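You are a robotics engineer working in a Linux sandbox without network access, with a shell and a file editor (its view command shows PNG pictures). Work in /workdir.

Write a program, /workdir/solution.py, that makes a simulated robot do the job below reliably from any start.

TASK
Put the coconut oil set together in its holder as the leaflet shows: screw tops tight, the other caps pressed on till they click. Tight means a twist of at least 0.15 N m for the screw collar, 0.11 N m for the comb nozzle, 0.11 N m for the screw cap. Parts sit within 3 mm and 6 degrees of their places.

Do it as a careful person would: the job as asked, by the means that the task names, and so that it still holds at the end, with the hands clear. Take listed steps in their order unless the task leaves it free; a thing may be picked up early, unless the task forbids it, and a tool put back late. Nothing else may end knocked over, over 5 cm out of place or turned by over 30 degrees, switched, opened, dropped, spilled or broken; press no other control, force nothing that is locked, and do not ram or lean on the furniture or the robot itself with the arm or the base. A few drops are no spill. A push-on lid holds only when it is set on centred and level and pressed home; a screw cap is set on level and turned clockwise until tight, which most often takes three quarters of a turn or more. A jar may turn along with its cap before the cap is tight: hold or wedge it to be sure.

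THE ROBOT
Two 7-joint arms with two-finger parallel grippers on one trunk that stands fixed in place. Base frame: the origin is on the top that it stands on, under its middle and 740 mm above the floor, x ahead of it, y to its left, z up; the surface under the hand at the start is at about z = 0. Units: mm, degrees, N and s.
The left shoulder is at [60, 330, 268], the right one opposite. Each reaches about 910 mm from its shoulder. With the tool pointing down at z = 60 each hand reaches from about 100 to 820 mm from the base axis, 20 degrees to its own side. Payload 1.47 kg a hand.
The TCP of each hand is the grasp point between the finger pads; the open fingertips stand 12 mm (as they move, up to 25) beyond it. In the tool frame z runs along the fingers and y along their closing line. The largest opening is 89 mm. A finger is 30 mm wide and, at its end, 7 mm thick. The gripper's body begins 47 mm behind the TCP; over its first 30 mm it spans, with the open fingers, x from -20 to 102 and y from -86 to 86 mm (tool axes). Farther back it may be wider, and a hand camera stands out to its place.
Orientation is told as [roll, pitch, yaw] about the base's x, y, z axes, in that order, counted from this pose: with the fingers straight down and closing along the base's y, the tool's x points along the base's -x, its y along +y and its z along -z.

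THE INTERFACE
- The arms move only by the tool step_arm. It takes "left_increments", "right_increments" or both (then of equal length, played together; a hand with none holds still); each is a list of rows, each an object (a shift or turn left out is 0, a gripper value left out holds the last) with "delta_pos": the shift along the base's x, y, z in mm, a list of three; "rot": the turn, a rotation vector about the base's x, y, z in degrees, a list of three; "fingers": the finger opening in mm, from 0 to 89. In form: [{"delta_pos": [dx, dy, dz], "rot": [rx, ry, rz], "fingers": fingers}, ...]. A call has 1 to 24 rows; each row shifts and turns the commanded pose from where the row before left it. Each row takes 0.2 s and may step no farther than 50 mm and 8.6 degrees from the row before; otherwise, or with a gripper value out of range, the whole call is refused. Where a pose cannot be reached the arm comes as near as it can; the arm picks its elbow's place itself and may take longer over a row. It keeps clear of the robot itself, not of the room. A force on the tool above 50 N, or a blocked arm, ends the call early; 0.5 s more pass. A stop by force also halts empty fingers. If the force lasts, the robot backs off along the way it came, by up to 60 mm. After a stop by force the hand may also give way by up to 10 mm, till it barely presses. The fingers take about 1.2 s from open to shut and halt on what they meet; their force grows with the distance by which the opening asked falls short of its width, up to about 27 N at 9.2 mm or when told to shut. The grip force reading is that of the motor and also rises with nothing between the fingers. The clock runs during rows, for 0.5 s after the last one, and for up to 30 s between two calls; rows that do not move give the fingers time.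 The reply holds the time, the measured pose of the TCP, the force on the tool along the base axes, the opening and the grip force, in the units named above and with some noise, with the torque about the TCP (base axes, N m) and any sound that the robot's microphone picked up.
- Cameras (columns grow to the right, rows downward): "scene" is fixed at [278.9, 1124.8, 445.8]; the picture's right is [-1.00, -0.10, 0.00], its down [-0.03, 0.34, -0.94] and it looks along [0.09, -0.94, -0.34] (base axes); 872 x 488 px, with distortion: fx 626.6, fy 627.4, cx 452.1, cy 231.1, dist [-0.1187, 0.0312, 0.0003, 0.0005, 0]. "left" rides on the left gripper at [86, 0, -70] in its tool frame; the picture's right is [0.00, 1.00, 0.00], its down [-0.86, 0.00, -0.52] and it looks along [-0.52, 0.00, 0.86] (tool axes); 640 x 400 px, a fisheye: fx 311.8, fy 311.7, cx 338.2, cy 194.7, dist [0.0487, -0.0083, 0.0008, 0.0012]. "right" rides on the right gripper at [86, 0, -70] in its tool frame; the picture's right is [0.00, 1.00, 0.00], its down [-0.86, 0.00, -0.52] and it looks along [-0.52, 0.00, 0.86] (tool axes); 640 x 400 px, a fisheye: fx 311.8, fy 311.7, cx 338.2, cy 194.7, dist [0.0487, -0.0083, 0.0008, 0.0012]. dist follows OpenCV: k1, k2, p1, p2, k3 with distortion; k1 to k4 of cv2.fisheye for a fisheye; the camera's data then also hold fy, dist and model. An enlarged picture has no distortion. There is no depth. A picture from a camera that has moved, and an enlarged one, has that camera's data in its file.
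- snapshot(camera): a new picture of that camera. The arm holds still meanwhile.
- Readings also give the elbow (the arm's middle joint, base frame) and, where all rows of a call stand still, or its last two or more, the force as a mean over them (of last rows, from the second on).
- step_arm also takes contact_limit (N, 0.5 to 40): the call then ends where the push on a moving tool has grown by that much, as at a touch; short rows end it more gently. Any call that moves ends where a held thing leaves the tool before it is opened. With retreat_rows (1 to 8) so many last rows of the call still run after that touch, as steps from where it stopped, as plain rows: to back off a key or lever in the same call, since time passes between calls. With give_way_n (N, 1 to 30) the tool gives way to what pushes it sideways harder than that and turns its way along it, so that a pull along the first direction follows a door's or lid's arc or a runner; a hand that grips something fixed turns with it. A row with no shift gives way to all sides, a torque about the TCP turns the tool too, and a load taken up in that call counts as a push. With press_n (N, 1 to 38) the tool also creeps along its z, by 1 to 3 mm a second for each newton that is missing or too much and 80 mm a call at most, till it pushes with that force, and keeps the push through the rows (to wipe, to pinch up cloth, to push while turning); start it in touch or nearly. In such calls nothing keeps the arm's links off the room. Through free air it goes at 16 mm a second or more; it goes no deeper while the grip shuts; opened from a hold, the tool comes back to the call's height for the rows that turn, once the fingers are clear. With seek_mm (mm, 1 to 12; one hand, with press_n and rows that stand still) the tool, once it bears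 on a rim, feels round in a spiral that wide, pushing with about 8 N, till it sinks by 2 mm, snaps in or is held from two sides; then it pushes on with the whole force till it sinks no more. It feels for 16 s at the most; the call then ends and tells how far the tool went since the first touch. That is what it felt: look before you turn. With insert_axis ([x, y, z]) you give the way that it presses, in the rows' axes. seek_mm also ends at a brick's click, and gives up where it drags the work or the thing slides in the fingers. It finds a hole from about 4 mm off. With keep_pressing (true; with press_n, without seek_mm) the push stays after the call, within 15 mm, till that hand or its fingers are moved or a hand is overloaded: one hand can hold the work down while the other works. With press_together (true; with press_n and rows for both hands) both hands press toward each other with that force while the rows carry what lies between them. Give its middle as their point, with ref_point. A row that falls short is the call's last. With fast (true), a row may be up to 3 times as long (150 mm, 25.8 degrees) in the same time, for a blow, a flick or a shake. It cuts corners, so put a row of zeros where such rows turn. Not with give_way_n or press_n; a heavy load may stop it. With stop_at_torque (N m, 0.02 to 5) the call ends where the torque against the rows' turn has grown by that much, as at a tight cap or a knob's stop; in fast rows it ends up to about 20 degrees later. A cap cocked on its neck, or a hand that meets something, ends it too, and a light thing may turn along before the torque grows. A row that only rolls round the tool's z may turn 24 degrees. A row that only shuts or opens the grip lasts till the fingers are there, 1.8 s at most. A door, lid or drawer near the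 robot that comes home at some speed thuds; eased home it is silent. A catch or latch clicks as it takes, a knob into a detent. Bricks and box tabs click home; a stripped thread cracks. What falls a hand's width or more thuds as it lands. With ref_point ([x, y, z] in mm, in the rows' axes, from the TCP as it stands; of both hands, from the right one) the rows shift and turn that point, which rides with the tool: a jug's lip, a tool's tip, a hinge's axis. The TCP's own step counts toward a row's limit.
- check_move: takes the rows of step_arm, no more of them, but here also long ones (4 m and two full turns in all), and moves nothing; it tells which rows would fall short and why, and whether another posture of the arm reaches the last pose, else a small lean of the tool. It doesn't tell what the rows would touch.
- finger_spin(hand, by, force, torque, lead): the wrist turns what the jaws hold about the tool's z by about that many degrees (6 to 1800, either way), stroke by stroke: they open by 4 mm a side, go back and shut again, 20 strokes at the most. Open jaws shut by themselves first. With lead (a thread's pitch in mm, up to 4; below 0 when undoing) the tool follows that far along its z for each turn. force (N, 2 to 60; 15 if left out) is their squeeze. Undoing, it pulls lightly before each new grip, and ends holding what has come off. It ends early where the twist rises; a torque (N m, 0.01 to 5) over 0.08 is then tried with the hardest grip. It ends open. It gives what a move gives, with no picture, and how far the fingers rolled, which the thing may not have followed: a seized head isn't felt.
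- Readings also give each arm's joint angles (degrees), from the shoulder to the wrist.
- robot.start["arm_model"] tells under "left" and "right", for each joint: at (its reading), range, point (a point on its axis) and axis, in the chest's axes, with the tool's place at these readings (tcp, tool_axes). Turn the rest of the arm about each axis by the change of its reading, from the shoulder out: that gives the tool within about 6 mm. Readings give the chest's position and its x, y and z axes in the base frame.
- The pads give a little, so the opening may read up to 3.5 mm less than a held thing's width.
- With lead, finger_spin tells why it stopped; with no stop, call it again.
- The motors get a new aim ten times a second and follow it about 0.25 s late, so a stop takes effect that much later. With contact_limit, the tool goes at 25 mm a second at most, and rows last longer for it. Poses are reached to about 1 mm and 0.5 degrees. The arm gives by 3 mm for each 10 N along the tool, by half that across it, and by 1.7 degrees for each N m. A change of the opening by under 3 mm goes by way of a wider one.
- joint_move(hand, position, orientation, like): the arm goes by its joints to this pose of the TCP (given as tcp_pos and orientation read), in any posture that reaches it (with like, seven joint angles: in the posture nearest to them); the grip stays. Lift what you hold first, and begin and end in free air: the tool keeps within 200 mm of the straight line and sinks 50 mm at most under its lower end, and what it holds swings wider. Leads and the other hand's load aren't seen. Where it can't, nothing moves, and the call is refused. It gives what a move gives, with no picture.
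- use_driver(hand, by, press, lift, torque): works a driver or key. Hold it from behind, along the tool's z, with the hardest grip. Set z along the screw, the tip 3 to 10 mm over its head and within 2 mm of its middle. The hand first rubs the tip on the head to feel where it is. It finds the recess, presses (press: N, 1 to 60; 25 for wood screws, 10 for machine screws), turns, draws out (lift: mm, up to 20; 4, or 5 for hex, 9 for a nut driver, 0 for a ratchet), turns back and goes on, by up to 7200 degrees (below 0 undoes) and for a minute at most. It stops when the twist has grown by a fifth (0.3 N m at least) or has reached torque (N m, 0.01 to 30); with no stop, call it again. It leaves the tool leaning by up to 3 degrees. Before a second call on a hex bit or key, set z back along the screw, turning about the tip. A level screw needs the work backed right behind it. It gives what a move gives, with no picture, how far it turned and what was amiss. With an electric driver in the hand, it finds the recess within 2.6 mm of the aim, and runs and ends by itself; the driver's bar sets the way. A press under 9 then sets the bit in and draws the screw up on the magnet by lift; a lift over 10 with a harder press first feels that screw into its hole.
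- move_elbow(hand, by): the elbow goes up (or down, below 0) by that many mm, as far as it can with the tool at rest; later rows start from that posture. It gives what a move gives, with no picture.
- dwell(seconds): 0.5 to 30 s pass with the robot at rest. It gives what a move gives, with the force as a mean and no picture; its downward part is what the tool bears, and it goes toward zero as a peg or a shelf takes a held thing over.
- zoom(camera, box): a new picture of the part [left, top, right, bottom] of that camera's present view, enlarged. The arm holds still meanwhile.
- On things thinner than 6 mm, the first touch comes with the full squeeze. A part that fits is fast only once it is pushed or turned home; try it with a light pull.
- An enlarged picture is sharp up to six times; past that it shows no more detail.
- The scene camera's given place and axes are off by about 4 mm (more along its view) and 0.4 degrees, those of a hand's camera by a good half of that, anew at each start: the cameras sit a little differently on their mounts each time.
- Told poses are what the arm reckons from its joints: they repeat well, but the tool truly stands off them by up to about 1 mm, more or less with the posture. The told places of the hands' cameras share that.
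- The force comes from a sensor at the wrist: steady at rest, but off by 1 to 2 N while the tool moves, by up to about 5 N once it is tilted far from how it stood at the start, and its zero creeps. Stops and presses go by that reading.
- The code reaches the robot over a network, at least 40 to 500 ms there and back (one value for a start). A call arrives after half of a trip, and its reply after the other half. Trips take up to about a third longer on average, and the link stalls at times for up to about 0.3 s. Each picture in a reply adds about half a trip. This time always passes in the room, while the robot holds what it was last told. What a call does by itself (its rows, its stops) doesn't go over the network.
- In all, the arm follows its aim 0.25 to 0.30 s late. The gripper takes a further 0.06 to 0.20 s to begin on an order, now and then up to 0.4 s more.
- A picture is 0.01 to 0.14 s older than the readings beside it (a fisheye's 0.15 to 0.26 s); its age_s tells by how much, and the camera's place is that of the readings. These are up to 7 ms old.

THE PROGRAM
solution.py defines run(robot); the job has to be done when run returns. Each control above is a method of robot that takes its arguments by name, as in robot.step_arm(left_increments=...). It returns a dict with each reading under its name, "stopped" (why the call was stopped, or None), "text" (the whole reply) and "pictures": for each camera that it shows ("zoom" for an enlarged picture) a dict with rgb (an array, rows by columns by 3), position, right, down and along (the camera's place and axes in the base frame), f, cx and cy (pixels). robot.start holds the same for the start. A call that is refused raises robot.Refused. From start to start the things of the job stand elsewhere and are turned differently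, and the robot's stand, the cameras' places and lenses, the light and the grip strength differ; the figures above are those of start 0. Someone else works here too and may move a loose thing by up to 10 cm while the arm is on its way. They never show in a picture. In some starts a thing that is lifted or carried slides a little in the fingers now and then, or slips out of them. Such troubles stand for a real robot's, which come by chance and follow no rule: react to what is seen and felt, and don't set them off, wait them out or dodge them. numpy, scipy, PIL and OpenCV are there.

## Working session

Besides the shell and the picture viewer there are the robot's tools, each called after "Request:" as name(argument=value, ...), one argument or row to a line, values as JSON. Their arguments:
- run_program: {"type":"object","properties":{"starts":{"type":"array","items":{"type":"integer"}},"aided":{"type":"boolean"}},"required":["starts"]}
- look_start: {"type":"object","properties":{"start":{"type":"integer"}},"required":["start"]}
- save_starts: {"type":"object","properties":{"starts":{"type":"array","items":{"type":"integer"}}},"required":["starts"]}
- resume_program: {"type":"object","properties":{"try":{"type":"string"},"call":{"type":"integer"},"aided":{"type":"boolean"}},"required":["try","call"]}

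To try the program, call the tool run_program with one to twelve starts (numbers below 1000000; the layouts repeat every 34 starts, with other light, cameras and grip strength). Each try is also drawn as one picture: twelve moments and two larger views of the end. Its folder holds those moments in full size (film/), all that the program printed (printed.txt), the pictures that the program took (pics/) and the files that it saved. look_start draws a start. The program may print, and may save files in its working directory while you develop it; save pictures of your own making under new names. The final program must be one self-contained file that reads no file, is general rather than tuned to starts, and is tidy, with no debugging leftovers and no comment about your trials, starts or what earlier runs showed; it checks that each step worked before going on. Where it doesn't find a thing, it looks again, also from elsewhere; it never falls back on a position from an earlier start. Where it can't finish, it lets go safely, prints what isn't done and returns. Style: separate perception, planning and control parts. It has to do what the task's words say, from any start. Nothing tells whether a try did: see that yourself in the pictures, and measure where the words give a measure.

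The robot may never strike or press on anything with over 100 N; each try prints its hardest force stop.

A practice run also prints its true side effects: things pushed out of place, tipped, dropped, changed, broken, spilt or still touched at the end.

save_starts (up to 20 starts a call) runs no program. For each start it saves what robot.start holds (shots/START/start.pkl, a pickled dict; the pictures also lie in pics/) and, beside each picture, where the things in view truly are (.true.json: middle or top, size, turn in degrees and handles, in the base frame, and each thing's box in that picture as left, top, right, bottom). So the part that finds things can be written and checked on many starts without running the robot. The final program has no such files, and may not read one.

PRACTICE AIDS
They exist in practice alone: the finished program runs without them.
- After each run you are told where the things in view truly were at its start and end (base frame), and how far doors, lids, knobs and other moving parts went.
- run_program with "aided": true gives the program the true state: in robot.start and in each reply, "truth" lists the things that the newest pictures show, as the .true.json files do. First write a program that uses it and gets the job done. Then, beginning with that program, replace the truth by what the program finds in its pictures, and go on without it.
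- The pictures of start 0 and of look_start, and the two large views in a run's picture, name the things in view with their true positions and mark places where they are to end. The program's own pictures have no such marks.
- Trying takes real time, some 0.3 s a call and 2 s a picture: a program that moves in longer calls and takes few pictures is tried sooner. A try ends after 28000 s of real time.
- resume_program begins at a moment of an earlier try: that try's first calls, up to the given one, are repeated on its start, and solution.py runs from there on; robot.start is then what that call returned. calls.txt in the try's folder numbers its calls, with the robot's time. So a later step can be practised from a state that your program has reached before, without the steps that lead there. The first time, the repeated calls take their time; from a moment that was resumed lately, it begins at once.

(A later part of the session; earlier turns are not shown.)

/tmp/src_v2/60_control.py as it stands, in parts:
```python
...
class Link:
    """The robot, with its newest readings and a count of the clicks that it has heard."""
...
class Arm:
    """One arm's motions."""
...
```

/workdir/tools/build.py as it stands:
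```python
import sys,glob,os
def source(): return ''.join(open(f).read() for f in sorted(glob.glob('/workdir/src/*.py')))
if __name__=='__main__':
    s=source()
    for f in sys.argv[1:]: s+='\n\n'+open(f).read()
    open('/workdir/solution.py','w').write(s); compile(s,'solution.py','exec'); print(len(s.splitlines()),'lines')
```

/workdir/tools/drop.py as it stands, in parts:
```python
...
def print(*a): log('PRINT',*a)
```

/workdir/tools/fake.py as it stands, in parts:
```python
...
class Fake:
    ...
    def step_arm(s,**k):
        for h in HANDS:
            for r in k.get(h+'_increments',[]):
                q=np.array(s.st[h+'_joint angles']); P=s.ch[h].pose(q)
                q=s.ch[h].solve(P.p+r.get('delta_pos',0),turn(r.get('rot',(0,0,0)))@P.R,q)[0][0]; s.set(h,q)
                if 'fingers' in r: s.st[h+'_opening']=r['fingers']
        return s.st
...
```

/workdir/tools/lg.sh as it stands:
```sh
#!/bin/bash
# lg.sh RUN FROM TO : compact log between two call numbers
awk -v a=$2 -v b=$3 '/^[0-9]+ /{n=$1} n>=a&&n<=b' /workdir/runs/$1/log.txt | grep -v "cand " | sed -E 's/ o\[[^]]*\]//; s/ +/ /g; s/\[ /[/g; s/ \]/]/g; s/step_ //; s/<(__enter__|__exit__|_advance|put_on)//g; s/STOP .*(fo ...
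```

```bash
cd /workdir; cat src/42_closeups.py src/66_scout.py
```

```text
# ======================================================================================
# Perception: telling and measuring things in enlarged pictures
# ======================================================================================

LEAST_SUPPORT = 0.42
FAINT = 0.23
TRACKED = 0.33
SURE = 0.55
BEYOND_DOUBT = 95.0
LEAST_COLOUR = 0.2
LEAST_RIBS = 0.45
FEWEST_EDGES = 60
YAW_PERIODS = {"holder": 360, "block": 180, "brown": 90, "white": 90, "blue": 90, "blue with roller": 90}
RESTING_TILTS = {"pump": (82,), "nozzle": (100, 96), "roller": (90, 131, 180)}
LEANING_TILTS = (35, 62, 115)


def is_upright(pose):
    return pose.tilt < 20


def is_inverted(pose):
    return pose.tilt > 160


def is_lying(pose):
    return not (is_upright(pose) or is_inverted(pose))


def agree(one, other):
    return np.linalg.norm(one.p - other.p) < 1.5


def is_raised(spot):
    """Whether a spot lies in or on another thing rather than on the table."""
    return spot[2] > 5


def resting_tilts(name):
    """The tilts, other than upright, at which a part comes to rest on level ground."""
    return RESTING_TILTS.get(name, (90, 180))


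def attitudes(name, tilts):
    """A spread of attitudes with these tilts; the nozzle's comb points to one side."""
    return [turn(UP * yaw) @ turn([0, tilt, 0]) @ turn(UP * roll)
            for tilt in tilts for yaw in range(0, 360 if tilt < 180 else YAW_PERIODS.get(name, 1), 30)
            for roll in ((-104, 104) if name == "nozzle" else (0,))]


def resting(name, spot, attitude):
    """The pose of a part that rests in this attitude with its middle over a spot of the ground."""
    pose = Pose(spot - attitude @ SHAPES[name].middle, attitude)
    return pose.shifted(UP * (spot[2] - lowest(name, pose)))


def lowest(name, pose):
    return (pose @ SHAPES[name].corners)[:, 2].min()


def likeliest(fits):
    return max(fits, key=lambda fit: fit.support * min(fit.count / 120, 1))


def overlaps(name, pose, things):
    """Whether a part in this pose would lie within one of the things, each a (shape, pose)."""
    skin = pose @ SHAPES[name].skin[::7]
    return any(piece.solid(place, 0).distance(skin).min() < -5 for shape, place in things for piece in shape.pieces)


class CloseUp:
    """An enlarged picture from a hand's camera; shifts are reckoned in the level axes of that hand."""

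    def __init__(self, picture, tint, tool, opening):
        self.picture, self.tint, self.tool = picture, tint, tool
        self.hand = hand_covers(tool, opening)
        self.axes = turn(UP * heading(np.cross(tool.R[:, 1], -UP)))

    def in_view(self, covers):
        """The hand, and those of the covers that may be in the picture."""
        spans = [self.picture.project(pose @ shape.corners[::3]) for shape, pose in covers]
        size = self.picture.width, self.picture.height
        return self.hand + [cover for cover, span in zip(covers, spans)
                            if (span.max(0) > -30).all() and (span.min(0) - 30 < size).all()]

    def fitter(self, name, covers):
        return Fitter(SHAPES[name], [(self.picture, self.in_view(covers))], self.axes)

    def tints_at(self, points):
        pixels = self.picture.project(points).astype(np.float32)[None]
        smooth = cv2.blur(self.picture.rgb, (3, 3))
        patch = cv2.remap(smooth, pixels, None, cv2.INTER_LINEAR, borderMode=cv2.BORDER_REPLICATE)
        return log_tints(patch[0]) - self.tint

    def colour_share(self, name, pose, covers):
        """How much of a thing's inside, as seen, has its colour."""
        rim = SHAPES[name].outline(pose, self.picture, self.in_view(covers), 120)[0]
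        if not len(rim):
            return 0.0
        core = np.outer(np.clip(rim[:, 2], 3, SHAPES[name].height - 3), UP)
        return float(likeness(self.tints_at(pose @ (0.6 * rim + 0.4 * core)), TEMPLATES[name].colour).mean())

    def ribbed_share(self, pose, covers):
        """How much of the screw cap's side, as seen, has ribs that run along its axis."""
        picture, eye = self.picture, self.picture.pose.p
        points = pose @ np.vstack([circle(11.7, z) for z in range(6, 25, 3)])
        outward = unit(np.cross(np.cross(pose.R[:, 2], points - pose.p), pose.R[:, 2]))
        points = points[((outward * unit(eye - points)).sum(1) > 0.25) & picture.inside(picture.project(points), 3)]
        points = points[~hidden_by(self.in_view(covers), points, eye)]
        if len(points) < 10:
            return 0.0
        pixels = picture.project(points)
        across = unit(picture.project(points + pose.R[:, 2]) - pixels)[:, ::-1] * [1, -1]
        scale = picture.focus[0] / np.linalg.norm(pose.p - eye)
        return float(picture.edges_near(pixels, across, 0.5 * scale)[1].mean())

    def bears_out(self, name, fit, covers):
        """Bottles are told by their size, the mirror-like cap by its ribs if it lies, and the rest by colour."""
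        fewest = FEWEST_EDGES if is_raised(fit.pose.p) or is_lying(fit.pose) else 2 * FEWEST_EDGES
        if fit.support <= (LEAST_SUPPORT if name in PARTS else SURE) or fit.count <= fewest:
            return False
        if name == "cap":
            return not is_lying(fit.pose) or self.ribbed_share(fit.pose, covers) > LEAST_RIBS
        return name in POCKETS or self.colour_share(name, fit.pose, covers) > LEAST_COLOUR

    def comb_turned(self, pose):
        """The nozzle's pose, turned about its axis to where its teeth are seen: against the ground, or as stripes."""
        picture, eye = self.picture, self.picture.pose.p
        stem = Shape(SHAPES["nozzle"].pieces[:3])
        teeth = np.array([(x, 0, z) for x in np.linspace(6.5, 22, 9) for z in np.linspace(26, 55, 16)])
        stripes = np.array([cv2.dilate(edges, np.ones((5, 5))) for edges in picture.directed_edges])

        def evidence(turned):
            points = turned @ teeth
            pixels = picture.project(points)
            along, upward = (picture.project(points + axis) - pixels for axis in (turned.R[:, 0], turned.R[:, 2]))
            area = np.abs(along[:, 0] * upward[:, 1] - along[:, 1] * upward[:, 0]) / np.square(along).sum(1).max() + 0.1
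            seen = picture.inside(pixels) & ~hidden_by(self.hand + [(stem, pose)], points, eye, 0.3)
            column, row = np.round(pixels * seen[:, None]).astype(int).T
            striped = stripes[np.round(heading(along) / 22.5 + 4).astype(int) % 8, row, column]
            free = ~stem.hides(pose, eye + 1.5 * (points - eye), eye, 0.5)
            cue = likeness(self.tints_at(points), "green") * np.where(free, 0.6 + 0.4 * striped, striped) - 0.3
            within = np.where(teeth[:, 0] < 21, 1, -1)
            return (seen * np.sqrt(area) * cue * np.linalg.norm(along, axis=1) * within).sum()

        return max((pose @ Pose.upright((0, 0, 0), yaw) for yaw in range(0, 360, 4)), key=evidence)

    def right_way_round(self, name, pose, covers):
        """A cap's outline is much the same end for end; its opening, a dark hole, tells which end is in view."""
        if name not in CAP_MOUTHS:
            return pose
        eye, radius = self.picture.pose.p, CAP_MOUTHS[name]
        ends = pose, pose @ Pose(UP * SHAPES[name].height, turn([180, 0, 0]))
        opened, closed = sorted(ends, key=lambda end: end.R[:, 2] @ (eye - end.p))
        fitter = Fitter(Shape([lathe((radius, 0), (radius, 0.05))]), [(self.picture, self.in_view(covers))], opened.R)
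        rim = fitter.refine(opened, (0.7, 0.7, 0, 0, 0, 0), 0.7)
        if opened.R[:, 2] @ unit(opened.p - eye) < 0.17 or rim.count < 200:
            return pose
        inside, outside = (np.median(self.tints_at(rim.pose @ circle(r, 0))[:, 2])
                           for r in (0.6 * radius, radius + 1.1))
        return opened if rim.support > LEAST_SUPPORT and outside - inside > 0.5 else closed

    def track(self, name, pose, covers, reach, turn_by=0.0):
        """The fit of a thing that stands or lies within `reach` mm and `turn_by` degrees of this pose."""
        turn_by = turn_by if name in YAW_PERIODS or is_lying(pose) else 0.0
        step = max(0.6, reach / 9, np.ptp(SHAPES[name].corners) / 150)
        fitter, span = self.fitter(name, covers), (reach, reach, 0, 0, 0, turn_by)
        fit = fitter.find(pose, span, step)
        if name == "nozzle" and fit.support > LEAST_SUPPORT / 2:
            fit = fitter.refine(self.comb_turned(fit.pose), span, step)
        return fit

    def in_hand(self, name, pose):
        """The fit of a held part that has not tilted; it is taken to have slid only if that fits far better."""
        fitter, square = self.fitter(name, []), name in POCKETS
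        kept = fitter.find(pose, (3, 1, 0, 0, 0, 0), 0.6, (3, 1, 0, 0, 0, square))
        sunk = fitter.find(pose, (4, 0, 4.2, 0, 0, 0), 0.6, (4, 1, 4, 0, 0, square))
        return sunk if sunk.support > kept.support + (0.0 if square else 0.1) else kept

    def slid(self, name, pose):
        """The fit of a held part that may have slid or tilted between the fingers."""
        return self.fitter(name, []).find(pose, (8, 0, 10, 0, 20, 0), 1.0, (6, 1, 8, 1, 15, name in POCKETS))

    def seated(self, name, seat, covers):
        """The fit of a part that stands on its seat or somewhat higher."""
        return self.fitter(name, covers).find(seat, (1.2, 1.2, 8, 0, 0, 0), 0.6, (1, 1, 8, 0, 0, name in POCKETS))

    def _fallen(self, name, spot, covers, tilts, free=False):
        """The best fits of a part that lies near a spot at one of these tilts, or at any tilt near them if `free`."""
        fitter, reach = self.fitter(name, covers), 14 + SHAPES[name].height / 3
        roughs = [fitter.search(resting(name, spot, attitude), np.array([reach, reach, 0, 0, 0, 12]), reach / 11, 1)[0]
                  for attitude in attitudes(name, tilts)]
        fits = []
        for rough in sorted(roughs, key=lambda fit: fit.support * np.sqrt(fit.count))[-6:]:
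            fit = fitter.refine(rough.pose, (5, 5, 0, 0, 0, 20), 3)
            if free:
                pose = fitter.refine(fit.pose, (5, 5, 5, 20, 20, 20), 3).pose
                ground = np.r_[(pose @ SHAPES[name].middle)[:2], spot[2]]
                fit = self.track(name, resting(name, ground, pose.R), covers, 8, 6)
            fits.append(fit)
        return fits

    def _standing(self, name, guess, covers):
        """The best fits of a thing that stands near the guess, turned in all the ways that can be told apart."""
        if name in PARTS:
            return [self.track(name, Pose.upright(guess.p, yaw), covers, 14, 15)
                    for yaw in range(0, YAW_PERIODS.get(name, 1), 30)]
        return [self.track(name, guess @ Pose.upright((0, 0, 0), yaw), covers, 16, 8)
                for yaw in range(0, YAW_PERIODS[name], 180)]

    def _anyhow(self, name, guess, covers):
        """The best fit of a part that has come to rest near the guess, on level ground or leaning on something."""
        bottles = [cover for cover in covers if any(cover[0] is SHAPES[bottle] for bottle in POCKETS)]

        def possible(fits):
            fits = [fit for fit in fits
                    if not overlaps(name, fit.pose, bottles if fit.weight > BEYOND_DOUBT else covers)]
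            return likeliest([Fit(guess)] + fits)

        fit = possible(self._standing(name, guess, covers) + self._fallen(name, guess.p, covers, resting_tilts(name)))
        fit = possible([fit, self.track(name, fit.pose, covers, 14, 8)])
        if fit.support > SURE + 0.15:
            return fit
        leaning = possible(self._fallen(name, guess.p, covers, resting_tilts(name)[:1] + LEANING_TILTS, free=True))
        return leaning if leaning.support > max(fit.support + 0.08, SURE - 0.05) else fit

    def identify(self, name, guess, covers, state):
        """The pose of the thing if it is "seated" at the guess, or "standing" or "fallen" near it; else None."""
        if state == "seated":
            fit = self.seated(name, guess, covers)
        elif state == "fallen":
            fit = self._anyhow(name, guess, covers)
            if is_raised(guess.p) and (fit.support < SURE - 0.04 or fit.count < 100):
                return None
        else:
            fit = likeliest(self._standing(name, guess, covers))
            fit = likeliest([fit, self.track(name, fit.pose, covers, 14, 8)])
        return self.right_way_round(name, fit.pose, covers) if self.bears_out(name, fit, covers) else None


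LEAST_SCORE = 0.15
REACH = 800.0
PERCHES = {"holder": [(x, y, 32) for x in range(-105, 106, 42) for y in (-22, 22)],
           "block": [(x, 0, 66) for x in (-34, 0, 34)]}


class Guess(NamedTuple):
    """Where a thing may be, and whether it would be "standing", "fallen" or "seated" there."""

    score: float
    pose: Pose
    state: str


class Scout:
    """Finds things: picks out candidates in wide views, and goes to where close-ups can bear them out."""

    def __init__(self, crew):
        self.crew, self.world = crew, crew.world
        self.viewpoints = None

    def find_leaflet(self, views):
        """The leaflet is large enough to be told from wide views alone; it faces the robot."""
        guesses = [self.world.places["leaflet"]] if "leaflet" in self.world.places else [
            pose for score, pose in Survey(self.world.table, views).candidates("leaflet", [])
            if score > 0.3 and pose.R[:, 1] @ pose.p > 0]
        if guesses:
            fitter = Fitter(SHAPES["leaflet"], [(view.picture, []) for view in views])
            self.world.places["leaflet"] = fitter.find(guesses[0], (16, 16, 0, 0, 0, 5), 4, keep=2).pose
            for view in views:
                view.picture.forget_edges()

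    def search(self, names, views=(), near=None, fallen=False, rounds=10):
        """Looks for these things, first round the point `near`, till all are found or the views run out."""
        crew, table = self.crew, self.world.table
        survey = Survey(table, list(views) + [crew.view("scene")])
        refuted = {name: [] for name in names}
        self.viewpoints = self.viewpoints or list_viewpoints(crew.planner)
        viewpoints, hands = list(self.viewpoints), [hand for hand in HANDS if crew.arms[hand].pose.p[2] > 100]
        for done in range(rounds):
            for hand in hands:
                if not crew.eyes[hand].calibrated and abs(crew.arms[hand].opening - HALF_OPEN) < 3:
                    crew.eyes[hand].calibrate()
            survey.views += [crew.view(hand) for hand in hands]
            if "leaflet" not in self.world.places:
                self.find_leaflet(survey.views)
            doubtful = [spot for name in names if name not in self.world.places
                        for spot in self._examine(name, self._guesses(name, survey, fallen, done >= 3), refuted[name])]
            if all(name in self.world.places for name in names):
                break
            hands = self._go_and_see(viewpoints, self._wanted(survey, doubtful, near))
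            if not hands:
                break

    def _guesses(self, name, survey, fallen, thorough):
        """Where a thing may be. The pump stands in the block; a fallen part may be on its seat or on a thing too."""
        places, fallen = self.world.places, fallen and name in PARTS
        guesses = [Guess(0.5, self.world.lost[name], "standing")] if name in self.world.lost.keys() - PARTS else []
        if name != "pump" or fallen:
            candidates = survey.candidates(name, outlines_of(self.world.covers()))
            guesses += [Guess(score, pose, "fallen" if fallen else "standing")
                        for score, pose in candidates if score > LEAST_SCORE]
        if name == "pump" and "block" in places:
            guesses += [Guess(0.25, places["block"] @ hole, "standing") for hole in BLOCK_HOLES]
        if fallen and PARTS[name].onto in places:
            guesses.append(Guess(0.1 + 0.2 * thorough, self.world.seat(name), "seated"))
        if fallen and thorough:
            guesses += [Guess(0.1, places[thing] @ Pose(spot), "fallen")
                        for thing in PERCHES if thing in places for spot in PERCHES[thing]]
        return guesses

    def _examine(self, name, guesses, refuted):
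        """Takes close-ups of the guesses; returns the scores and spots of those that call for a better view."""
        doubtful = []
        for score, guess, state in guesses:
            if sum(np.linalg.norm(guess.p - spot) < 20 for spot, _ in refuted) >= (3 if is_raised(guess.p) else 2):
                continue
            margin = SHAPES[name].height / 2 if state == "fallen" else 0
            view = self._close_up(guess.p, guess @ SHAPES[name].corners, margin, refuted)
            pose = view and view.identify(name, guess, self.world.covers(), state)
            if pose:
                self.world.move(name, pose)
                return []
            doubtful.append((score, guess.p))
        return doubtful

    def _close_up(self, spot, corners, margin, refuted):
        """A close-up from the hand that sees the spot best, unless it has been looked at from there before."""
        table, known = self.world.table, [] if is_raised(spot) else self.world.covers()
        probes = corners[::max(1, len(corners) // 40)]

        def quality(hand):
            camera = self.crew.eyes[hand].camera()
            eye = camera.pose.p
            shadow = table.shadow(eye, self.crew.outlines(hand), spot[2] + 8)
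            behind_robot = ndimage.binary_dilation(shadow, iterations=3)
            seen_before = any(np.linalg.norm(spot - at) < 20 and np.linalg.norm(eye - old) < 50 for at, old in refuted)
            if behind_robot[table.cell(spot)] or hidden_by(known, probes, eye).mean() > 0.45 or seen_before:
                return 0.0
            return np.percentile(sharpness(camera, probes), 25)

        best, hand = max((quality(hand), hand) for hand in HANDS)
        if best < SHARP_ENOUGH:
            return None
        view = self.crew.eyes[hand].look(corners, 22 + margin)
        refuted.append((spot, view.picture.pose.p))
        return view

    def _wanted(self, survey, doubtful, near):
        """A coarse map of where another view would help."""
        table, known = self.world.table, outlines_of(self.world.covers())
        cells = table.cells[::COARSE, ::COARSE]
        seen = sum(weight for _, weight in survey.weights(8, known))[::COARSE, ::COARSE]
        reach = np.min([np.linalg.norm((cells - arm.chain.shoulder)[..., :2], axis=2)
                        for arm in self.crew.arms.values()], 0)
        wanted = np.exp(-seen / 0.2) * np.clip((REACH - reach) / 150, 0, 1) * np.clip(table.margin(cells) / 150, 0, 1)
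        if near is not None:
            wanted *= 0.1 + 3 * np.exp(-(np.linalg.norm((cells - near)[..., :2], axis=2) / 150) ** 2)
        for score, spot in doubtful:
            radius = 90 if is_raised(spot) else 1.1 * COARSE * CELL
            round_it = np.linalg.norm((cells - spot)[..., :2], axis=2) < radius
            wanted += 100 * score * round_it / max(round_it.sum(), 1)
        return wanted

    def _go_and_see(self, viewpoints, wanted):
        """Moves a hand to the best of the viewpoints left; returns a list of the hands that have moved."""
        crew, known = self.crew, outlines_of(self.world.covers())
        for _ in range(4):
            index = best_viewpoint(viewpoints, self.world.table, wanted, lambda v: crew.eyes[v.hand].camera(v.tool),
                                   lambda v: crew.outlines(v.hand, v.q) + known)
            if index is None:
                break
            viewpoint = viewpoints.pop(index)
            if crew.load and crew.load.hand == viewpoint.hand:
                continue
            try:
                crew.travel(viewpoint.hand, viewpoint.q)
                return [viewpoint.hand]
            except Trouble as trouble:
                print(trouble)
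        return []
```

```bash
cd /workdir; W=170 tools/lg.sh 041_start69 432 452; echo; W=170 tools/lg.sh 041_start75 205 222
```

```text
432 826s joint r _hop<joints<_reach p[371.1 108.9 151.6] F[0.4 -1.2 -2.7] Mz 0.15 w 27.4 dq 5
433 831s r line<_hovering p[371.4 108.9 50.3] F[0.3 -1.1 -2.7] Mz 0.14 w 27.4
434 0s zoom r look<_look_at<_aim_at pic74
 fit tip track<_aim_at<_grip sup 0.78/300 d[0.3 -0.3 0.] r[0. 0. -0.1] true[8.6 0.3 9.4]
435 834s r line<_grip<take p[395. 107.3 28.9] F[0.2 -1. -2.5] Mz 0.13 w 27.4
436 836s r fingers<_grip<take p[394.9 107.3 29.] F[0.4 -1.1 -2.7] Mz 0.13 w 13.0
437 838s r _hovering<take p[371.4 108.1 151.4] F[0.5 -1.1 -2.8] Mz 0.14 w 13.0
438 841s joint r _hop<joints<joints p[364.6 73.2 335.] F[1.8 -1.6 -3.2] Mz 0.34 w 13.0 dq 1
REFUSED joint_move joint_move was refused: it found no way there; nothing moved {'hand': 'right', 'position': [343.0405271771949, -136.82012686535074, 144.6518731415697],
REFUSED joint_move joint_move was refused: it found no way there; nothing moved {'hand': 'right', 'position': [346.1323813711346, 12.253659319370911, 282.5445718744151], 
439 843s joint r _hop<joints<joints p[351.5 48.5 325.8] F[2. -1.5 -3.1] Mz 0.33 w 13.0 dq 2
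440 844s joint r _hop<joints<joints p[345.8 12.9 281.8] F[1.3 -1.3 -2.6] Mz 0.28 w 13.0 dq 1
441 846s joint r _hop<joints<joints p[342.8 -137.4 144.2] F[0.3 -1. -2.6] Mz 0.12 w 13.0 dq 2
442 850s r line<_hovering p[342.8 -136.8 64.7] F[0.4 -1.1 -2.5] Mz 0.13 w 13.0
443 854s r _lower<set_down p[341.8 -135.2 28.9] F[-9.5 -3.7 20.7] Mz 0.05 w 13.0 STOP stopped in row 15 (right hand): the force on the tool passed its limit at 50 N (the 
444 855s r bear<_release<set_down p[341.5 -134.5 28.9] F[-7.5 -4.1 17.3] Mz 0.13 w 13.0 STOP stopped in row 1 (right hand): the force on the tool passed its limit at 50 N
 TRUTH moved tip [363. -135. 14.] -> [359. -137. 8.] [0.0, 16.0] -59.0
445 857s r fingers<_release<set_down p[336. -130.5 29.1] F[-30.8 -10.5 63.3] Mz -0.11 w 27.7 STOP stopped in row 1 (right hand): the force on the tool passed its limit at
 TRUTH moved tip [359. -137. 8.] -> [418. -35. 6.] [-3.0, 15.0] -28.0
446 859s r _hovering<set_down p[333.1 -128.9 29.2] F[-0.3 1. -1.2] Mz 0.02 w 11.5 STOP stopped in row 1 (right hand): the force on the tool passed its limit at 50 N (the 
447 861s r _hovering<set_down p[327.9 -125.2 29.3] F[-24.2 -8.1 55.3] Mz -0.23 w 11.5 STOP stopped in row 1 (right hand): the force on the tool passed its limit at 50 N (
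448 865s r fingers<take p[322.4 -121.5 29.3] F[-4.6 -5. 13.8] Mz 0.12 w 27.4 STOP stopped in row 1 (right hand): the force on the tool passed its limit at 50 N (the readi
449 868s joint r _hop<joints<_reach p[364. -134.5 150.1] F[-0.1 -0.2 -0.7] Mz 0.02 w 11.5 dq 1
450 873s r line<_hovering p[363.6 -134.8 60.3] F[0. 0.2 -0.3] Mz 0.01 w 11.5
451 0s zoom r look<_look_at<_aim_at pic75
 fit tip track<_aim_at<_grip sup 0.02/245 d[-7. 3.1 0.] r[0. 0. 0.] true[-103.6 -55.8 3.]
452 875s r _hovering<take p[363.4 -134.4 149.6] F[0. 0.2 -1.] Mz 0.01 w 11.5
PRINT tip cap: it is not where it was

205 346s joint r _hop<joints<_reach p[334.5 116.8 192.5] F[-1.9 -0.1 0.1] Mz 0.00 w 29.2 dq 4
206 347s joint r _hop<joints<_reach p[275.2 156.3 149.5] F[-2.2 -0.2 -0.4] Mz -0.04 w 29.2 dq 2
207 352s r line<_hovering p[275.6 156.3 46.9] F[-1.8 -0.4 0.4] Mz -0.01 w 29.2
208 0s zoom r look<_look_at<_aim_at pic63
 fit roller track<_aim_at<_grip sup 0.81/211 d[0.8 0.5 0.] r[-0. 0. 0.1] true[10.1 -0. 10.4]
209 354s r line<_grip<take p[302.8 163.2 27.6] F[-2.1 -0.6 0.1] Mz 0.00 w 29.2
210 356s r fingers<_grip<take p[302.7 163.2 27.5] F[-2. -0.4 0.2] Mz -0.03 w 14.4
211 358s r _hovering<take p[275.6 156. 150.] F[-1.9 -0.3 0.2] Mz -0.03 w 14.4
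212 360s joint r _hop<joints<joints p[343.9 91.5 292.4] F[-1.9 -0.7 -0.1] Mz -0.07 w 14.4 dq 1
REFUSED joint_move joint_move was refused: it found no way there; nothing moved {'hand': 'right', 'position': [349.0826366563215, -137.01931144218366, 148.12629230292532]
REFUSED joint_move joint_move was refused: it found no way there; nothing moved {'hand': 'right', 'position': [355.8681359313176, 6.43576391102863, 247.52634120466917], '
213 362s joint r _hop<joints<joints p[349.8 54.8 281.6] F[-2.2 -0.4 0.4] Mz -0.09 w 14.4 dq 2
214 363s joint r _hop<joints<joints p[356. 6.4 247.5] F[-1.2 -1.3 0.2] Mz 0.03 w 14.4 dq 0
215 364s joint r _hop<joints<joints p[348.9 -137. 147.9] F[-0.7 0.1 -0.1] Mz -0.02 w 14.4 dq 2
216 369s r line<_hovering p[348.9 -136.8 65.2] F[-1.1 0. 0.4] Mz 0.00 w 14.4
217 372s r _lower<set_down p[347.2 -134. 29.5] F[-4.7 4.6 3.8] Mz -0.18 w 14.4 STOP stopped in row 15 (right hand): the force on the tool passed its limit at 50 N (the re
218 373s r bear<_release<set_down p[347.8 -134.5 30.7] F[-10.6 1.9 17.4] Mz 0.14 w 14.4 STOP stopped in row 1 (right hand): the force on the tool passed its limit at 50 N
 TRUTH moved roller [368. -134. 14.] -> [366. -132. 10.] [0.0, 19.0] 145.0
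219 374s r fingers<_release<set_down p[345.6 -132.3 29.1] F[-48.1 -20.6 118.9] Mz -0.01 w 25.2 STOP stopped in row 1 (right hand): the force on the tool passed its limit 
220 375s r _hovering<set_down p[345.2 -132.6 148.] F[-0.9 -0.1 -0.1] Mz 0.01 w 13.2
221 377s r fingers<take p[345.4 -132.5 148.3] F[-1.1 -0.1 0.] Mz 0.00 w 29.2
222 379s joint r _hop<joints<joints p[486.7 -94.5 414.2] F[-2. -0.1 -0.1] Mz 0.03 w 29.2 dq 0
```

```bash
cd /workdir; cat tools/dbg.py; cat tools/exp.py; cat tools/drop.py; ls runs | tail -30; grep -n "^44[0-9] " runs/041_start69/log.txt | cut -c1-420
```

```text
# ---------------------------------------------------------------- development harness
import pickle as _pk, time as _time, sys as _sys, traceback as _tb, resource as _res
np.set_printoptions(precision=1,suppress=True,linewidth=220)
_log=open('log.txt','w',buffering=1); _print=print
def log(*a): _print(*a,file=_log)
def print(*a): _print(*a); log('PRINT',*a)
_NAMES={'marble bottle holder':'holder','brown square bottle':'brown','white square bottle':'white','blue square bottle':'blue','pump':'pump','screw collar':'collar','pump button':'button','pump hood':'hood','comb nozzle':'nozzle','tip cap':'tip','roller ball insert':'roller','screw cap':'cap','leaflet':'leaflet'}
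class _D: n=0; pics=0; truth={}; world=None; crew=None; data=open('data.pkl','wb'); t0=_time.time()
def _stack(skip=2):
    f=_sys._getframe(skip); out=[]
    while f and f.f_code.co_name!='run' and len(out)<9:
        if not f.f_code.co_name.startswith(('<','_w')) and f.f_code.co_name not in('call','play'): out.append(f.f_code.co_name)
        f=f.f_back
    return '<'.join(out[:3])
def _truth(tr):
    if isinstance(tr,dict): tr=tr.get('things',tr)
    for t in tr:
        if t['name'] in _NAMES:
            n=_NAMES[t['name']]; o=_D.truth.get(n)
            if o and np.linalg.norm(np.subtract(o['centre'],t['centre']))>4 and not(_D.crew and _D.crew.load and _D.crew.load.name==n): log('   TRUTH moved',n,np.array(o['centre']),'->',np.array(t['centre']),t['foot_top_z'],t['yaw'])
            _D.truth[n]=t
def _tp(n):
    t=_D.truth.get(n)
    if not t: return None
    P=Pose.upright([*t['centre'][:2],t['foot_top_z'][0]],t['yaw'])
    return P@Pose([-3.5,0,0]) if n=='nozzle' else P
_call=Link.call
def _wcall(self,name,**k):
    if _D.n==0 and 'truth' in self.robot.start: _truth(self.robot.start['truth'])
    try: r=_call(self,name,**k)
    except Trouble as t: log('REFUSED',name,t,k if name!='step_arm' else ''); raise
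    _D.n+=1
    h=k.get('hand') or k.get('camera') or ('left' if 'left_increments' in k else 'right' if 'right_increments' in k else '')
    s=f"{_D.n} {r.get('time',0):.0f}s {name[:5]} {h[:1]} {_stack()}"
    if name in('step_arm','joint_move'):
        s+=f" p{np.array(r[h+'_tcp_pos'])} o{np.array(r[h+'_orientation'])} F{np.array(r.get(h+'_mean force',r[h+'_ft_force']))} Mz {r[h+'_wrist_torque'][2]:.2f} w {r[h+'_opening']}"
        if name=='joint_move': s+=f" dq {np.abs(np.array(r[h+'_joint angles'])-k['like']).max():.0f}"
        c=_D.crew
        if c and c.load and c.load.hand==h and PARTS[c.load.name].onto in c.world.places:
            m=(c.arms[h].pose@c.load.grip).p-c.world.seat(c.load.name).p
            if np.abs(m).max()<40: s+=f' miss{m}'
    if r.get('heard'): s+=f" HEARD {r['heard']}"
    if r.get('stopped'): s+=' STOP '+r['stopped'][:150]
    if 'truth' in r: _truth(r['truth'])
    for c,d in r.get('pictures',{}).items():
        _D.pics+=1; s+=f' pic{_D.pics}'
        d={k2:v for k2,v in d.items() if k2!='rgb'}; d.update(n=_D.n,tag=_stack(),cam=h,png=cv2.imencode('.png',r['pictures'][c]['rgb'][...,:3],[cv2.IMWRITE_PNG_COMPRESSION,1])[1],state={k2:v for k2,v in self.state.items() if k2 not in('pictures','text','truth','arm_model')},T=dict(_D.truth))
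        c=_D.crew
        if c: d.update(P={n:(v.p,v.R) for n,v in c.world.places.items()},mounts={h2:(e.mount.p,e.mount.R) for h2,e in c.eyes.items()},tints={h2:e.tint for h2,e in c.eyes.items()},load=c.load and (c.load.hand,c.load.name,c.load.grip.p,c.load.grip.R))
        _pk.dump(d,_D.data); _D.data.flush()
    log(s); return r
Link.call=_wcall
_cinit=Crew.__init__
def _wcinit(self,robot): _cinit(self,robot); _D.crew=self
Crew.__init__=_wcinit
def _name(shape): return next((n for n,v in SHAPES.items() if v is shape),'fingers')
def _err(n,pose,axes):
    t=_tp(n)
    if not t: return ''
    return f' true{(pose.p-t.p)@axes}'+(f' {wrap(pose.yaw-t.yaw,YAW_PERIODS.get(n,360)):.1f}' if n in YAW_PERIODS or n in('nozzle','leaflet') else '')
_find=Fitter.find
def _wfind(self,pose,*a,**k):
    f=_find(self,pose,*a,**k); n=_name(self.shape); st=_stack()
    if 'identify' not in st: log(f'   fit {n} {st} sup {f.support:.2f}/{f.count} d{(f.pose.p-pose.p)@self.axes} r{turn_vector(f.pose.R@pose.R.T)@self.axes}'+_err(n,f.pose,self.axes))
    return f
Fitter.find=_wfind
_bears=CloseUp.bears_out
def _wbears(self,n,fit,covers):
    r=_bears(self,n,fit,covers); log(f'   bears {n} {_stack()} {r} sup {fit.support:.2f}/{fit.count} col {self.colour_share(n,fit.pose,covers):.2f} tilt {fit.pose.tilt:.0f} at{fit.pose.p}'+_err(n,fit.pose,np.eye(3))); return r
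CloseUp.bears_out=_wbears
_cand=Survey.candidates
def _wcand(self,n,*a,**k):
    r=_cand(self,n,*a,**k); t=_tp(n if n!='block' else 'pump')
    log(f'   cand {n}',*[f'{s:.2f}'+(f'({np.linalg.norm((P.p-t.p)[:2]):.0f})' if t else str(P.p[:2].round())) for s,P in r]); return r
Survey.candidates=_wcand
def _wrap_run(run):
    def wrapped(robot):
        try: run(robot)
        except Exception: log(_tb.format_exc()); _print(_tb.format_exc()[-600:])
        log('END calls',_D.n,'pics',_D.pics,'cpu',round(_time.process_time()),'real',round(_time.time()-_D.t0),'MB',_res.getrusage(0).ru_maxrss//1024)
    return wrapped
if 'run' in globals(): run=_wrap_run(run)
np.set_printoptions(precision=1,suppress=True,linewidth=200)
def run(robot):
    L=Link(robot); 
    def show(t,r):
        g=lambda k:np.array(r['right_'+k]); print(t,round(r['time'],1),g('tcp_pos'),g('orientation'),g('joint angles'),g('ft_force'),(g('wrist_torque')*10),(r.get('stopped') or '')[:60])
    show('0',robot.start)
    for k in range(11):
        r=robot.step_arm(right_increments=[{'delta_pos':[0,0,-4 if k<8 else -1.5]}],contact_limit=4); show(k,r)
        if r['stopped']: break
    for k in range(3):
        r=robot.step_arm(right_increments=[{}]); show('still',r)
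    r=robot.snapshot(camera='scene'); r=robot.snapshot(camera='right')
# ---------------------------------------------------------------- drop test
ATTEMPTS=12
_dropped=set(); _travel=Crew.travel; _rng=[None]; _cur=[None]
def _wtravel(self,hand,postures):
    if _rng[0] is None: _rng[0]=np.random.default_rng(int(abs(self.link.robot.start['left_tcp_pos'][0])*1000)); _dropped.update(n for n in PARTS if _rng[0].uniform()>SHARE.get(n,.5))
    if self.load and self.load.hand==hand and self.load.name not in _dropped and _cur[0]==self.load.name:
        n=self.load.name; _dropped.add(n); arm=self.arms[hand]; q=np.atleast_2d(postures)[0]; f=_rng[0].uniform(-.3,.7)
        if f>0 and self.planner.room(hand,np.linspace(arm.q,q,8),self.solids(other_hand(hand)))>20:
            r=self._route(hand,q)
            if r: arm.joints(arm.q+f*(r[0]-arm.q))
        arm.play([{'fingers':PARTS[n].width+9.,'delta_pos':[*_rng[0].uniform(-12,12,2),0]},{'delta_pos':[*_rng[0].uniform(-12,12,2),0]},{}]); arm.fingers(0)
        log('PRINT DROP',n,arm.pose.p); raise Trouble('dropped')
    return _travel(self,hand,postures)
Crew.travel=_wtravel
SHARE={'brown':.2,'white':.2,'blue':.3,'pump':.6}
def run(robot):
    job=Job(robot); job.look_round(); done={'holder'}
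    for n,p in PARTS.items():
        if p.onto in done and (n!='cap' or 'roller' in done) and (n not in('collar','hood') or 'pump' in done) and (n!='button' or 'collar' in done):
            _cur[0]=n
            try: job.put_on(n); done.add(n)
            except DeadEnd as e:
                print('DEADEND',e)
                with contextlib.suppress(Trouble):
                    if job.crew.load: job._unload()
    _print('MISSING',set(PARTS)-done)
run=_wrap_run(run)
def print(*a): log('PRINT',*a)
038_start45
039_start45
039_start54
039_start55
039_start56
039_start57
039_start58
039_start59
039_start60
039_start61
039_start83
040_start62
040_start63
040_start64
040_start65
040_start66
040_start67
040_start81
040_start83
040_start93
040_start95
041_start68
041_start69
041_start71
041_start73
041_start74
041_start75
041_start76
041_start78
042_start69
557:440 844s joint r _hop<joints<joints p[345.8  12.9 281.8] o[ 58.2 -17.8 -50. ] F[ 1.3 -1.3 -2.6] Mz 0.28 w 13.0 dq 1
558:441 846s joint r _hop<joints<joints p[ 342.8 -137.4  144.2] o[  0.1 -42.1  -0.3] F[ 0.3 -1.  -2.6] Mz 0.12 w 13.0 dq 2
559:442 850s step_ r line<_hovering<__enter__ p[ 342.8 -136.8   64.7] o[  0.3 -42.2  -0.4] F[ 0.4 -1.1 -2.5] Mz 0.13 w 13.0
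560:443 854s step_ r _lower<set_down<_advance p[ 341.8 -135.2   28.9] o[  0.3 -41.8  -0.3] F[-9.5 -3.7 20.7] Mz 0.05 w 13.0 STOP stopped in row 15 (right hand): the force on the tool passed its limit at 50 N (the readings are from after the stop); the commanded pose is now the m
561:444 855s step_ r bear<_release<set_down p[ 341.5 -134.5   28.9] o[  0.3 -41.8  -0.2] F[-7.5 -4.1 17.3] Mz 0.13 w 13.0 STOP stopped in row 1 (right hand): the force on the tool passed its limit at 50 N (the readings are from after the stop); the commanded pose is now the me
563:445 857s step_ r fingers<_release<set_down p[ 336.  -130.5   29.1] o[  0.4 -40.6   0. ] F[-30.8 -10.5  63.3] Mz -0.11 w 27.7 STOP stopped in row 1 (right hand): the force on the tool passed its limit at 50 N (the readings are from after the stop); the commanded pose is now the me
565:446 859s step_ r _hovering<__exit__<set_down p[ 333.1 -128.9   29.2] o[  0.  -40.    0.8] F[-0.3  1.  -1.2] Mz 0.02 w 11.5 STOP stopped in row 1 (right hand): the force on the tool passed its limit at 50 N (the readings are from after the stop); the commanded pose is now the me
566:447 861s step_ r _hovering<__exit__<set_down p[ 327.9 -125.2   29.3] o[ -0.2 -38.9   1.8] F[-24.2  -8.1  55.3] Mz -0.23 w 11.5 STOP stopped in row 1 (right hand): the force on the tool passed its limit at 50 N (the readings are from after the stop); the commanded pose is now the me
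567:448 865s step_ r fingers<take<_advance p[ 322.4 -121.5   29.3] o[ -0.3 -37.4   2.9] F[-4.6 -5.  13.8] Mz 0.12 w 27.4 STOP stopped in row 1 (right hand): the force on the tool passed its limit at 50 N (the readings are from after the stop); the commanded pose is now the me
568:449 868s joint r _hop<joints<_reach p[ 364.  -134.5  150.1] o[  -0.1    0.  -150. ] F[-0.1 -0.2 -0.7] Mz 0.02 w 11.5 dq 1
```

```bash
cd /workdir; cat runs/042_start69/printed.txt; ls runs/042_start69 runs/041_start69; sed -n 436,446p runs/041_start69/calls.txt | cut -c1-300
```

```text
0 855.5 [ 342.9 -137.    64.5] [  0.3 -42.2  -0.4] [ -24.8  -21.5   67.9  161.5 -110.9   10.3  -24. ] [ 0.3 -1.  -2.4] [ 1.1 -2.1  1.2] 
0 856.4 [ 343.1 -136.9   60.8] [  0.3 -42.2  -0.5] [ -25.4  -19.8   68.7  161.4 -111.7   12.1  -23.3] [ 0.3 -1.1 -2.6] [ 1.2 -2.3  1.3] 
1 857.4 [ 343. -137.   57.] [  0.3 -42.2  -0.5] [ -26.   -18.    69.6  161.4 -112.5   13.9  -22.8] [ 0.3 -0.9 -2.2] [ 1.1 -1.9  1.1] 
2 858.4 [ 343.  -137.1   52.6] [  0.3 -42.2  -0.4] [ -27.   -15.6   70.8  161.3 -113.4   16.2  -22.3] [ 0.4 -0.9 -2.7] [ 1.  -2.4  1.1] 
3 859.4 [ 343.3 -136.8   49.1] [  0.3 -42.2  -0.5] [ -27.9  -13.7   71.8  161.3 -113.9   18.1  -22.2] [ 0.3 -1.  -2.5] [ 1.2 -2.2  1.1] 
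4 860.5 [ 343.  -136.7   44.5] [  0.4 -42.2  -0.5] [ -29.   -11.    73.1  161.3 -114.5   20.7  -22.2] [ 0.2 -1.2 -2.7] [ 1.3 -2.4  1.3] 
5 861.5 [ 343.1 -136.9   40.7] [  0.3 -42.2  -0.5] [ -30.1   -8.4   74.3  161.4 -115.1   23.3  -22.4] [ 0.5 -0.9 -2.4] [ 1.  -1.9  1. ] 
6 862.5 [ 343.  -136.9   36.5] [  0.4 -42.2  -0.5] [ -31.3   -5.3   75.4  161.5 -115.6   26.2  -22.9] [ 0.4 -0.9 -2.4] [ 1.  -2.1  1.1] 
7 863.5 [ 343.4 -136.6   32.6] [  0.4 -42.2  -0.5] [ -32.1   -1.5   76.   161.7 -116.    29.8  -23.9] [ 0.5 -1.  -2.5] [ 1.2 -2.   1.2] 
8 864.5 [ 343.1 -136.5   31.4] [  0.4 -42.2  -0.5] [ -32.2   -0.5   76.   161.7 -116.2   30.7  -24.1] [ 0.3 -1.1 -2.6] [ 1.3 -2.3  1.2] 
9 865.5 [ 343.  -136.8   29.4] [  0.4 -42.2  -0.5] [ -32.2    1.4   75.9  161.8 -116.5   32.6  -24.6] [ 0.3 -1.  -2.8] [ 1.1 -2.4  1.2] 
10 866.8 [ 343.1 -136.3   29.1] [  0.3 -42.2  -0.5] [ -32.2    1.8   75.9  161.8 -116.4   32.8  -24.9] [-3.3 -2.   8.5] [ 0.1 -2.6  1.1] stopped in row 1 (right hand): the force on the tool changed
still 867.8 [ 343.2 -136.6   29.2] [  0.3 -42.3  -0.5] [ -32.2    1.8   75.9  161.8 -116.5   32.9  -24.8] [ 0.3 -0.9 -1.9] [ 0.9 -2.5  1. ] 
still 868.9 [ 343.3 -136.6   29.2] [  0.3 -42.2  -0.5] [ -32.2    1.8   75.9  161.8 -116.4   32.9  -24.8] [ 0.2 -1.1 -2. ] [ 1.  -2.5  1.1] 
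still 869.9 [ 343.3 -136.6   29.2] [  0.3 -42.2  -0.5] [ -32.2    1.8   75.9  161.8 -116.4   32.9  -24.8] [ 0.2 -1.1 -2.1] [ 1.  -2.5  1.1] 
runs/041_start69:
calls.txt
data.pkl
film
film.png
log.txt
pics
printed.txt
solution.py

runs/042_start69:
calls.txt
film
film.png
pics
printed.txt
solution.py
436 836.0 s step_arm
437 838.3 s step_arm
438 841.1 s joint_move
439 843.0 s joint_move
440 844.4 s joint_move
441 846.2 s joint_move
442 850.4 s step_arm
443 854.3 s step_arm
444 855.1 s step_arm
445 856.9 s step_arm
446 858.7 s step_arm
```

```bash
cd /workdir; cat > tools/exp.py <<'E'
np.set_printoptions(precision=1,suppress=True,linewidth=200)
def run(robot):
    L=Link(robot); arm=Arm(L,'right')
    def show(t,r):
        g=lambda k:np.array(r['right_'+k]); print(t,round(r['time'],1),g('tcp_pos'),g('orientation'),g('joint angles'),g('ft_force'),g('elbow'),(r.get('stopped') or '')[:70])
    show('0',robot.start)
    rows=[{'delta_pos':[0,0,-4.]}]*5+[{'delta_pos':[0,0,-2.]}]*6
    show('a',robot.step_arm(right_increments=rows,contact_limit=4))
    for k in range(3): show('still',robot.step_arm(right_increments=[{}]))
    show('zero',robot.step_arm(right_increments=[{'delta_pos':[0,0,0.01],'rot':[0,0,0.01]}]*5))
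    show('fing',robot.step_arm(right_increments=[{'fingers':13.}]))
    show('up',robot.step_arm(right_increments=[{'delta_pos':[0,0,4.]}]*8))
    for k in range(4):
        show('dn',robot.step_arm(right_increments=[{'delta_pos':[0,0,-4.]}]*5))
        show('up',robot.step_arm(right_increments=[{'delta_pos':[0,0,4.]}]*5))
E
python3 tools/build.py tools/exp.py
```

```text
2807 lines
```

Request:
resume_program(
  try="041_start69",
  call=442,
)

```text
start 69: the program ran to its end; ended at 882 s after 15 calls; force stops 0; side effects: none; picture: runs/043_start69/film.png
truly, at the start (base frame, mm): marble bottle holder middle [332.0, 265.0, 16.0], turned -132.0 degrees; brown square bottle middle [239.0, 327.0, 44.0], turned -131.0 degrees; white square bottle middle [438.0, 474.0, 49.0], turned -132.0 degrees; blue square bottle middle [435.0, 210.0, 36.0], turned 42.0 degrees; pump middle [231.0, 40.0, 50.0], turned -135.0 degrees; screw collar middle [339.0, -52.0, 10.0], turned -80.0 degrees; pump button middle [363.0, 52.0, 8.0], turned 126.0 degrees; pump hood middle [53.0, 138.0, 17.0], turned -73.0 degrees; comb nozzle middle [572.0, 382.0, 36.0], turned 86.0 degrees; tip cap middle [375.0, 153.0, 8.0], turned 160.0 degrees; roller ball insert middle [175.0, 181.0, 10.0], turned 73.0 degrees; screw cap middle [328.0, 112.0, 15.0], turned -77.0 degrees; leaflet middle [645.0, 92.0, 133.0], turned -135.0 degrees
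truly, at the end (base frame, mm): marble bottle holder middle [330.0, 266.0, 16.0], turned -133.0 degrees; brown square bottle middle [385.0, 327.0, 52.0], turned -134.0 degrees; white square bottle middle [330.0, 267.0, 57.0], turned -134.0 degrees; blue square bottle middle [276.0, 209.0, 44.0], turned 45.0 degrees; pump middle [385.0, 327.0, 79.0], turned 31.0 degrees; screw collar middle [385.0, 327.0, 95.0], turned 106.0 degrees; pump button middle [363.0, 52.0, 8.0], turned 126.0 degrees; pump hood middle [53.0, 138.0, 17.0], turned -73.0 degrees; comb nozzle middle [327.0, 270.0, 131.0], turned 126.0 degrees; tip cap middle [364.0, -138.0, 8.0], turned -63.0 degrees; screw cap middle [276.0, 209.0, 83.0], turned 99.0 degrees; leaflet middle [645.0, 92.0, 133.0], turned -135.0 degrees
0 855.5 [ 342.9 -137.    64.5] [  0.3 -42.2  -0.4] [ -24.8  -21.5   67.9  161.5 -110.9   10.3  -24. ] [ 0.3 -1.  -2.4] [   0.1 -249.   548. ] 
a 858.4 [ 343.3 -136.2   32.5] [  0.4 -42.2  -0.5] [ -32.1   -1.5   76.   161.6 -115.9   29.9  -24. ] [ 0.3 -0.9 -2.7] [  90.8 -289.7  560.9] 
still 859.4 [ 343.3 -136.2   32.6] [  0.3 -42.2  -0.5] [ -32.    -1.5   76.   161.6 -115.9   29.8  -24. ] [ 0.3 -1.  -2.5] [  90.9 -289.1  560.9] 
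still 860.5 [ 343.3 -136.2   32.6] [  0.3 -42.2  -0.5] [ -32.    -1.5   76.   161.6 -115.9   29.8  -24. ] [ 0.5 -1.1 -2.6] [  90.9 -289.1  560.9] 
still 861.5 [ 343.3 -136.2   32.6] [  0.3 -42.2  -0.5] [ -32.    -1.5   76.   161.6 -115.9   29.8  -24. ] [ 0.6 -1.  -2.5] [  90.9 -289.1  560.9] 
zero 863.3 [ 343.3 -136.2   32.6] [  0.3 -42.2  -0.5] [ -32.    -1.5   76.   161.6 -115.9   29.8  -24. ] [ 0.5 -1.  -2.6] [  90.9 -289.1  560.9] 
fing 864.8 [ 342.9 -137.    32.2] [  0.4 -42.2  -0.5] [ -32.    -1.7   75.9  161.7 -116.    29.6  -23.7] [ 0.6 -1.  -2.7] [  89.8 -289.1  561.1] 
up 867.2 [ 343.3 -136.4   64.8] [  0.4 -42.2  -0.5] [ -24.5  -21.2   67.5  161.5 -110.5   10.6  -24.5] [ 0.5 -1.1 -2.7] [   1.  -249.9  547.9] 
dn 869.1 [ 343.  -137.2   45.2] [  0.4 -42.2  -0.5] [ -28.3  -11.1   72.4  161.4 -114.4   20.6  -22.3] [ 0.1 -0.8 -2.5] [  48.1 -266.   559. ] 
up 870.9 [ 343.  -136.4   64.6] [  0.3 -42.2  -0.5] [ -25.2  -21.8   68.3  161.4 -110.8   10.1  -23.9] [ 0.3 -1.1 -2.8] [  -2.1 -246.9  547. ] 
dn 872.7 [ 342.8 -136.3   44.7] [  0.4 -42.2  -0.5] [ -29.5  -11.3   73.8  161.3 -114.4   20.5  -22. ] [ 0.4 -0.9 -2.5] [  46.9 -264.9  558.2] 
up 874.6 [ 342.4 -136.3   64.3] [  0.3 -42.2  -0.5] [ -24.7  -21.5   67.9  161.5 -110.5   10.4  -24.3] [ 0.7 -1.  -2.8] [  -1.1 -249.   548. ] 
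dn 876.3 [ 343.3 -136.3   44.7] [  0.4 -42.2  -0.5] [ -29.1  -10.9   73.2  161.3 -114.4   20.8  -22.3] [ 0.3 -0.9 -2.6] [  49. -266.  559.] 
up 878.1 [ 342.9 -136.3   64.8] [  0.3 -42.3  -0.5] [ -25.4  -22.1   68.5  161.4 -110.8    9.8  -23.7] [ 0.4 -1.2 -2.5] [  -3.1 -246.   547.2] 
dn 880.0 [ 343.1 -136.3   45.3] [  0.4 -42.2  -0.5] [ -29.8  -11.8   74.   161.2 -114.5   20.   -21.9] [ 0.4 -1.1 -2.3] [  44.9 -263.9  558.1] 
up 881.8 [ 343.1 -136.7   64.9] [  0.3 -42.2  -0.5] [ -24.9  -21.9   68.   161.4 -110.7   10.   -24.1] [ 0.4 -0.8 -2.6] [  -1.9 -248.   547. ]
```

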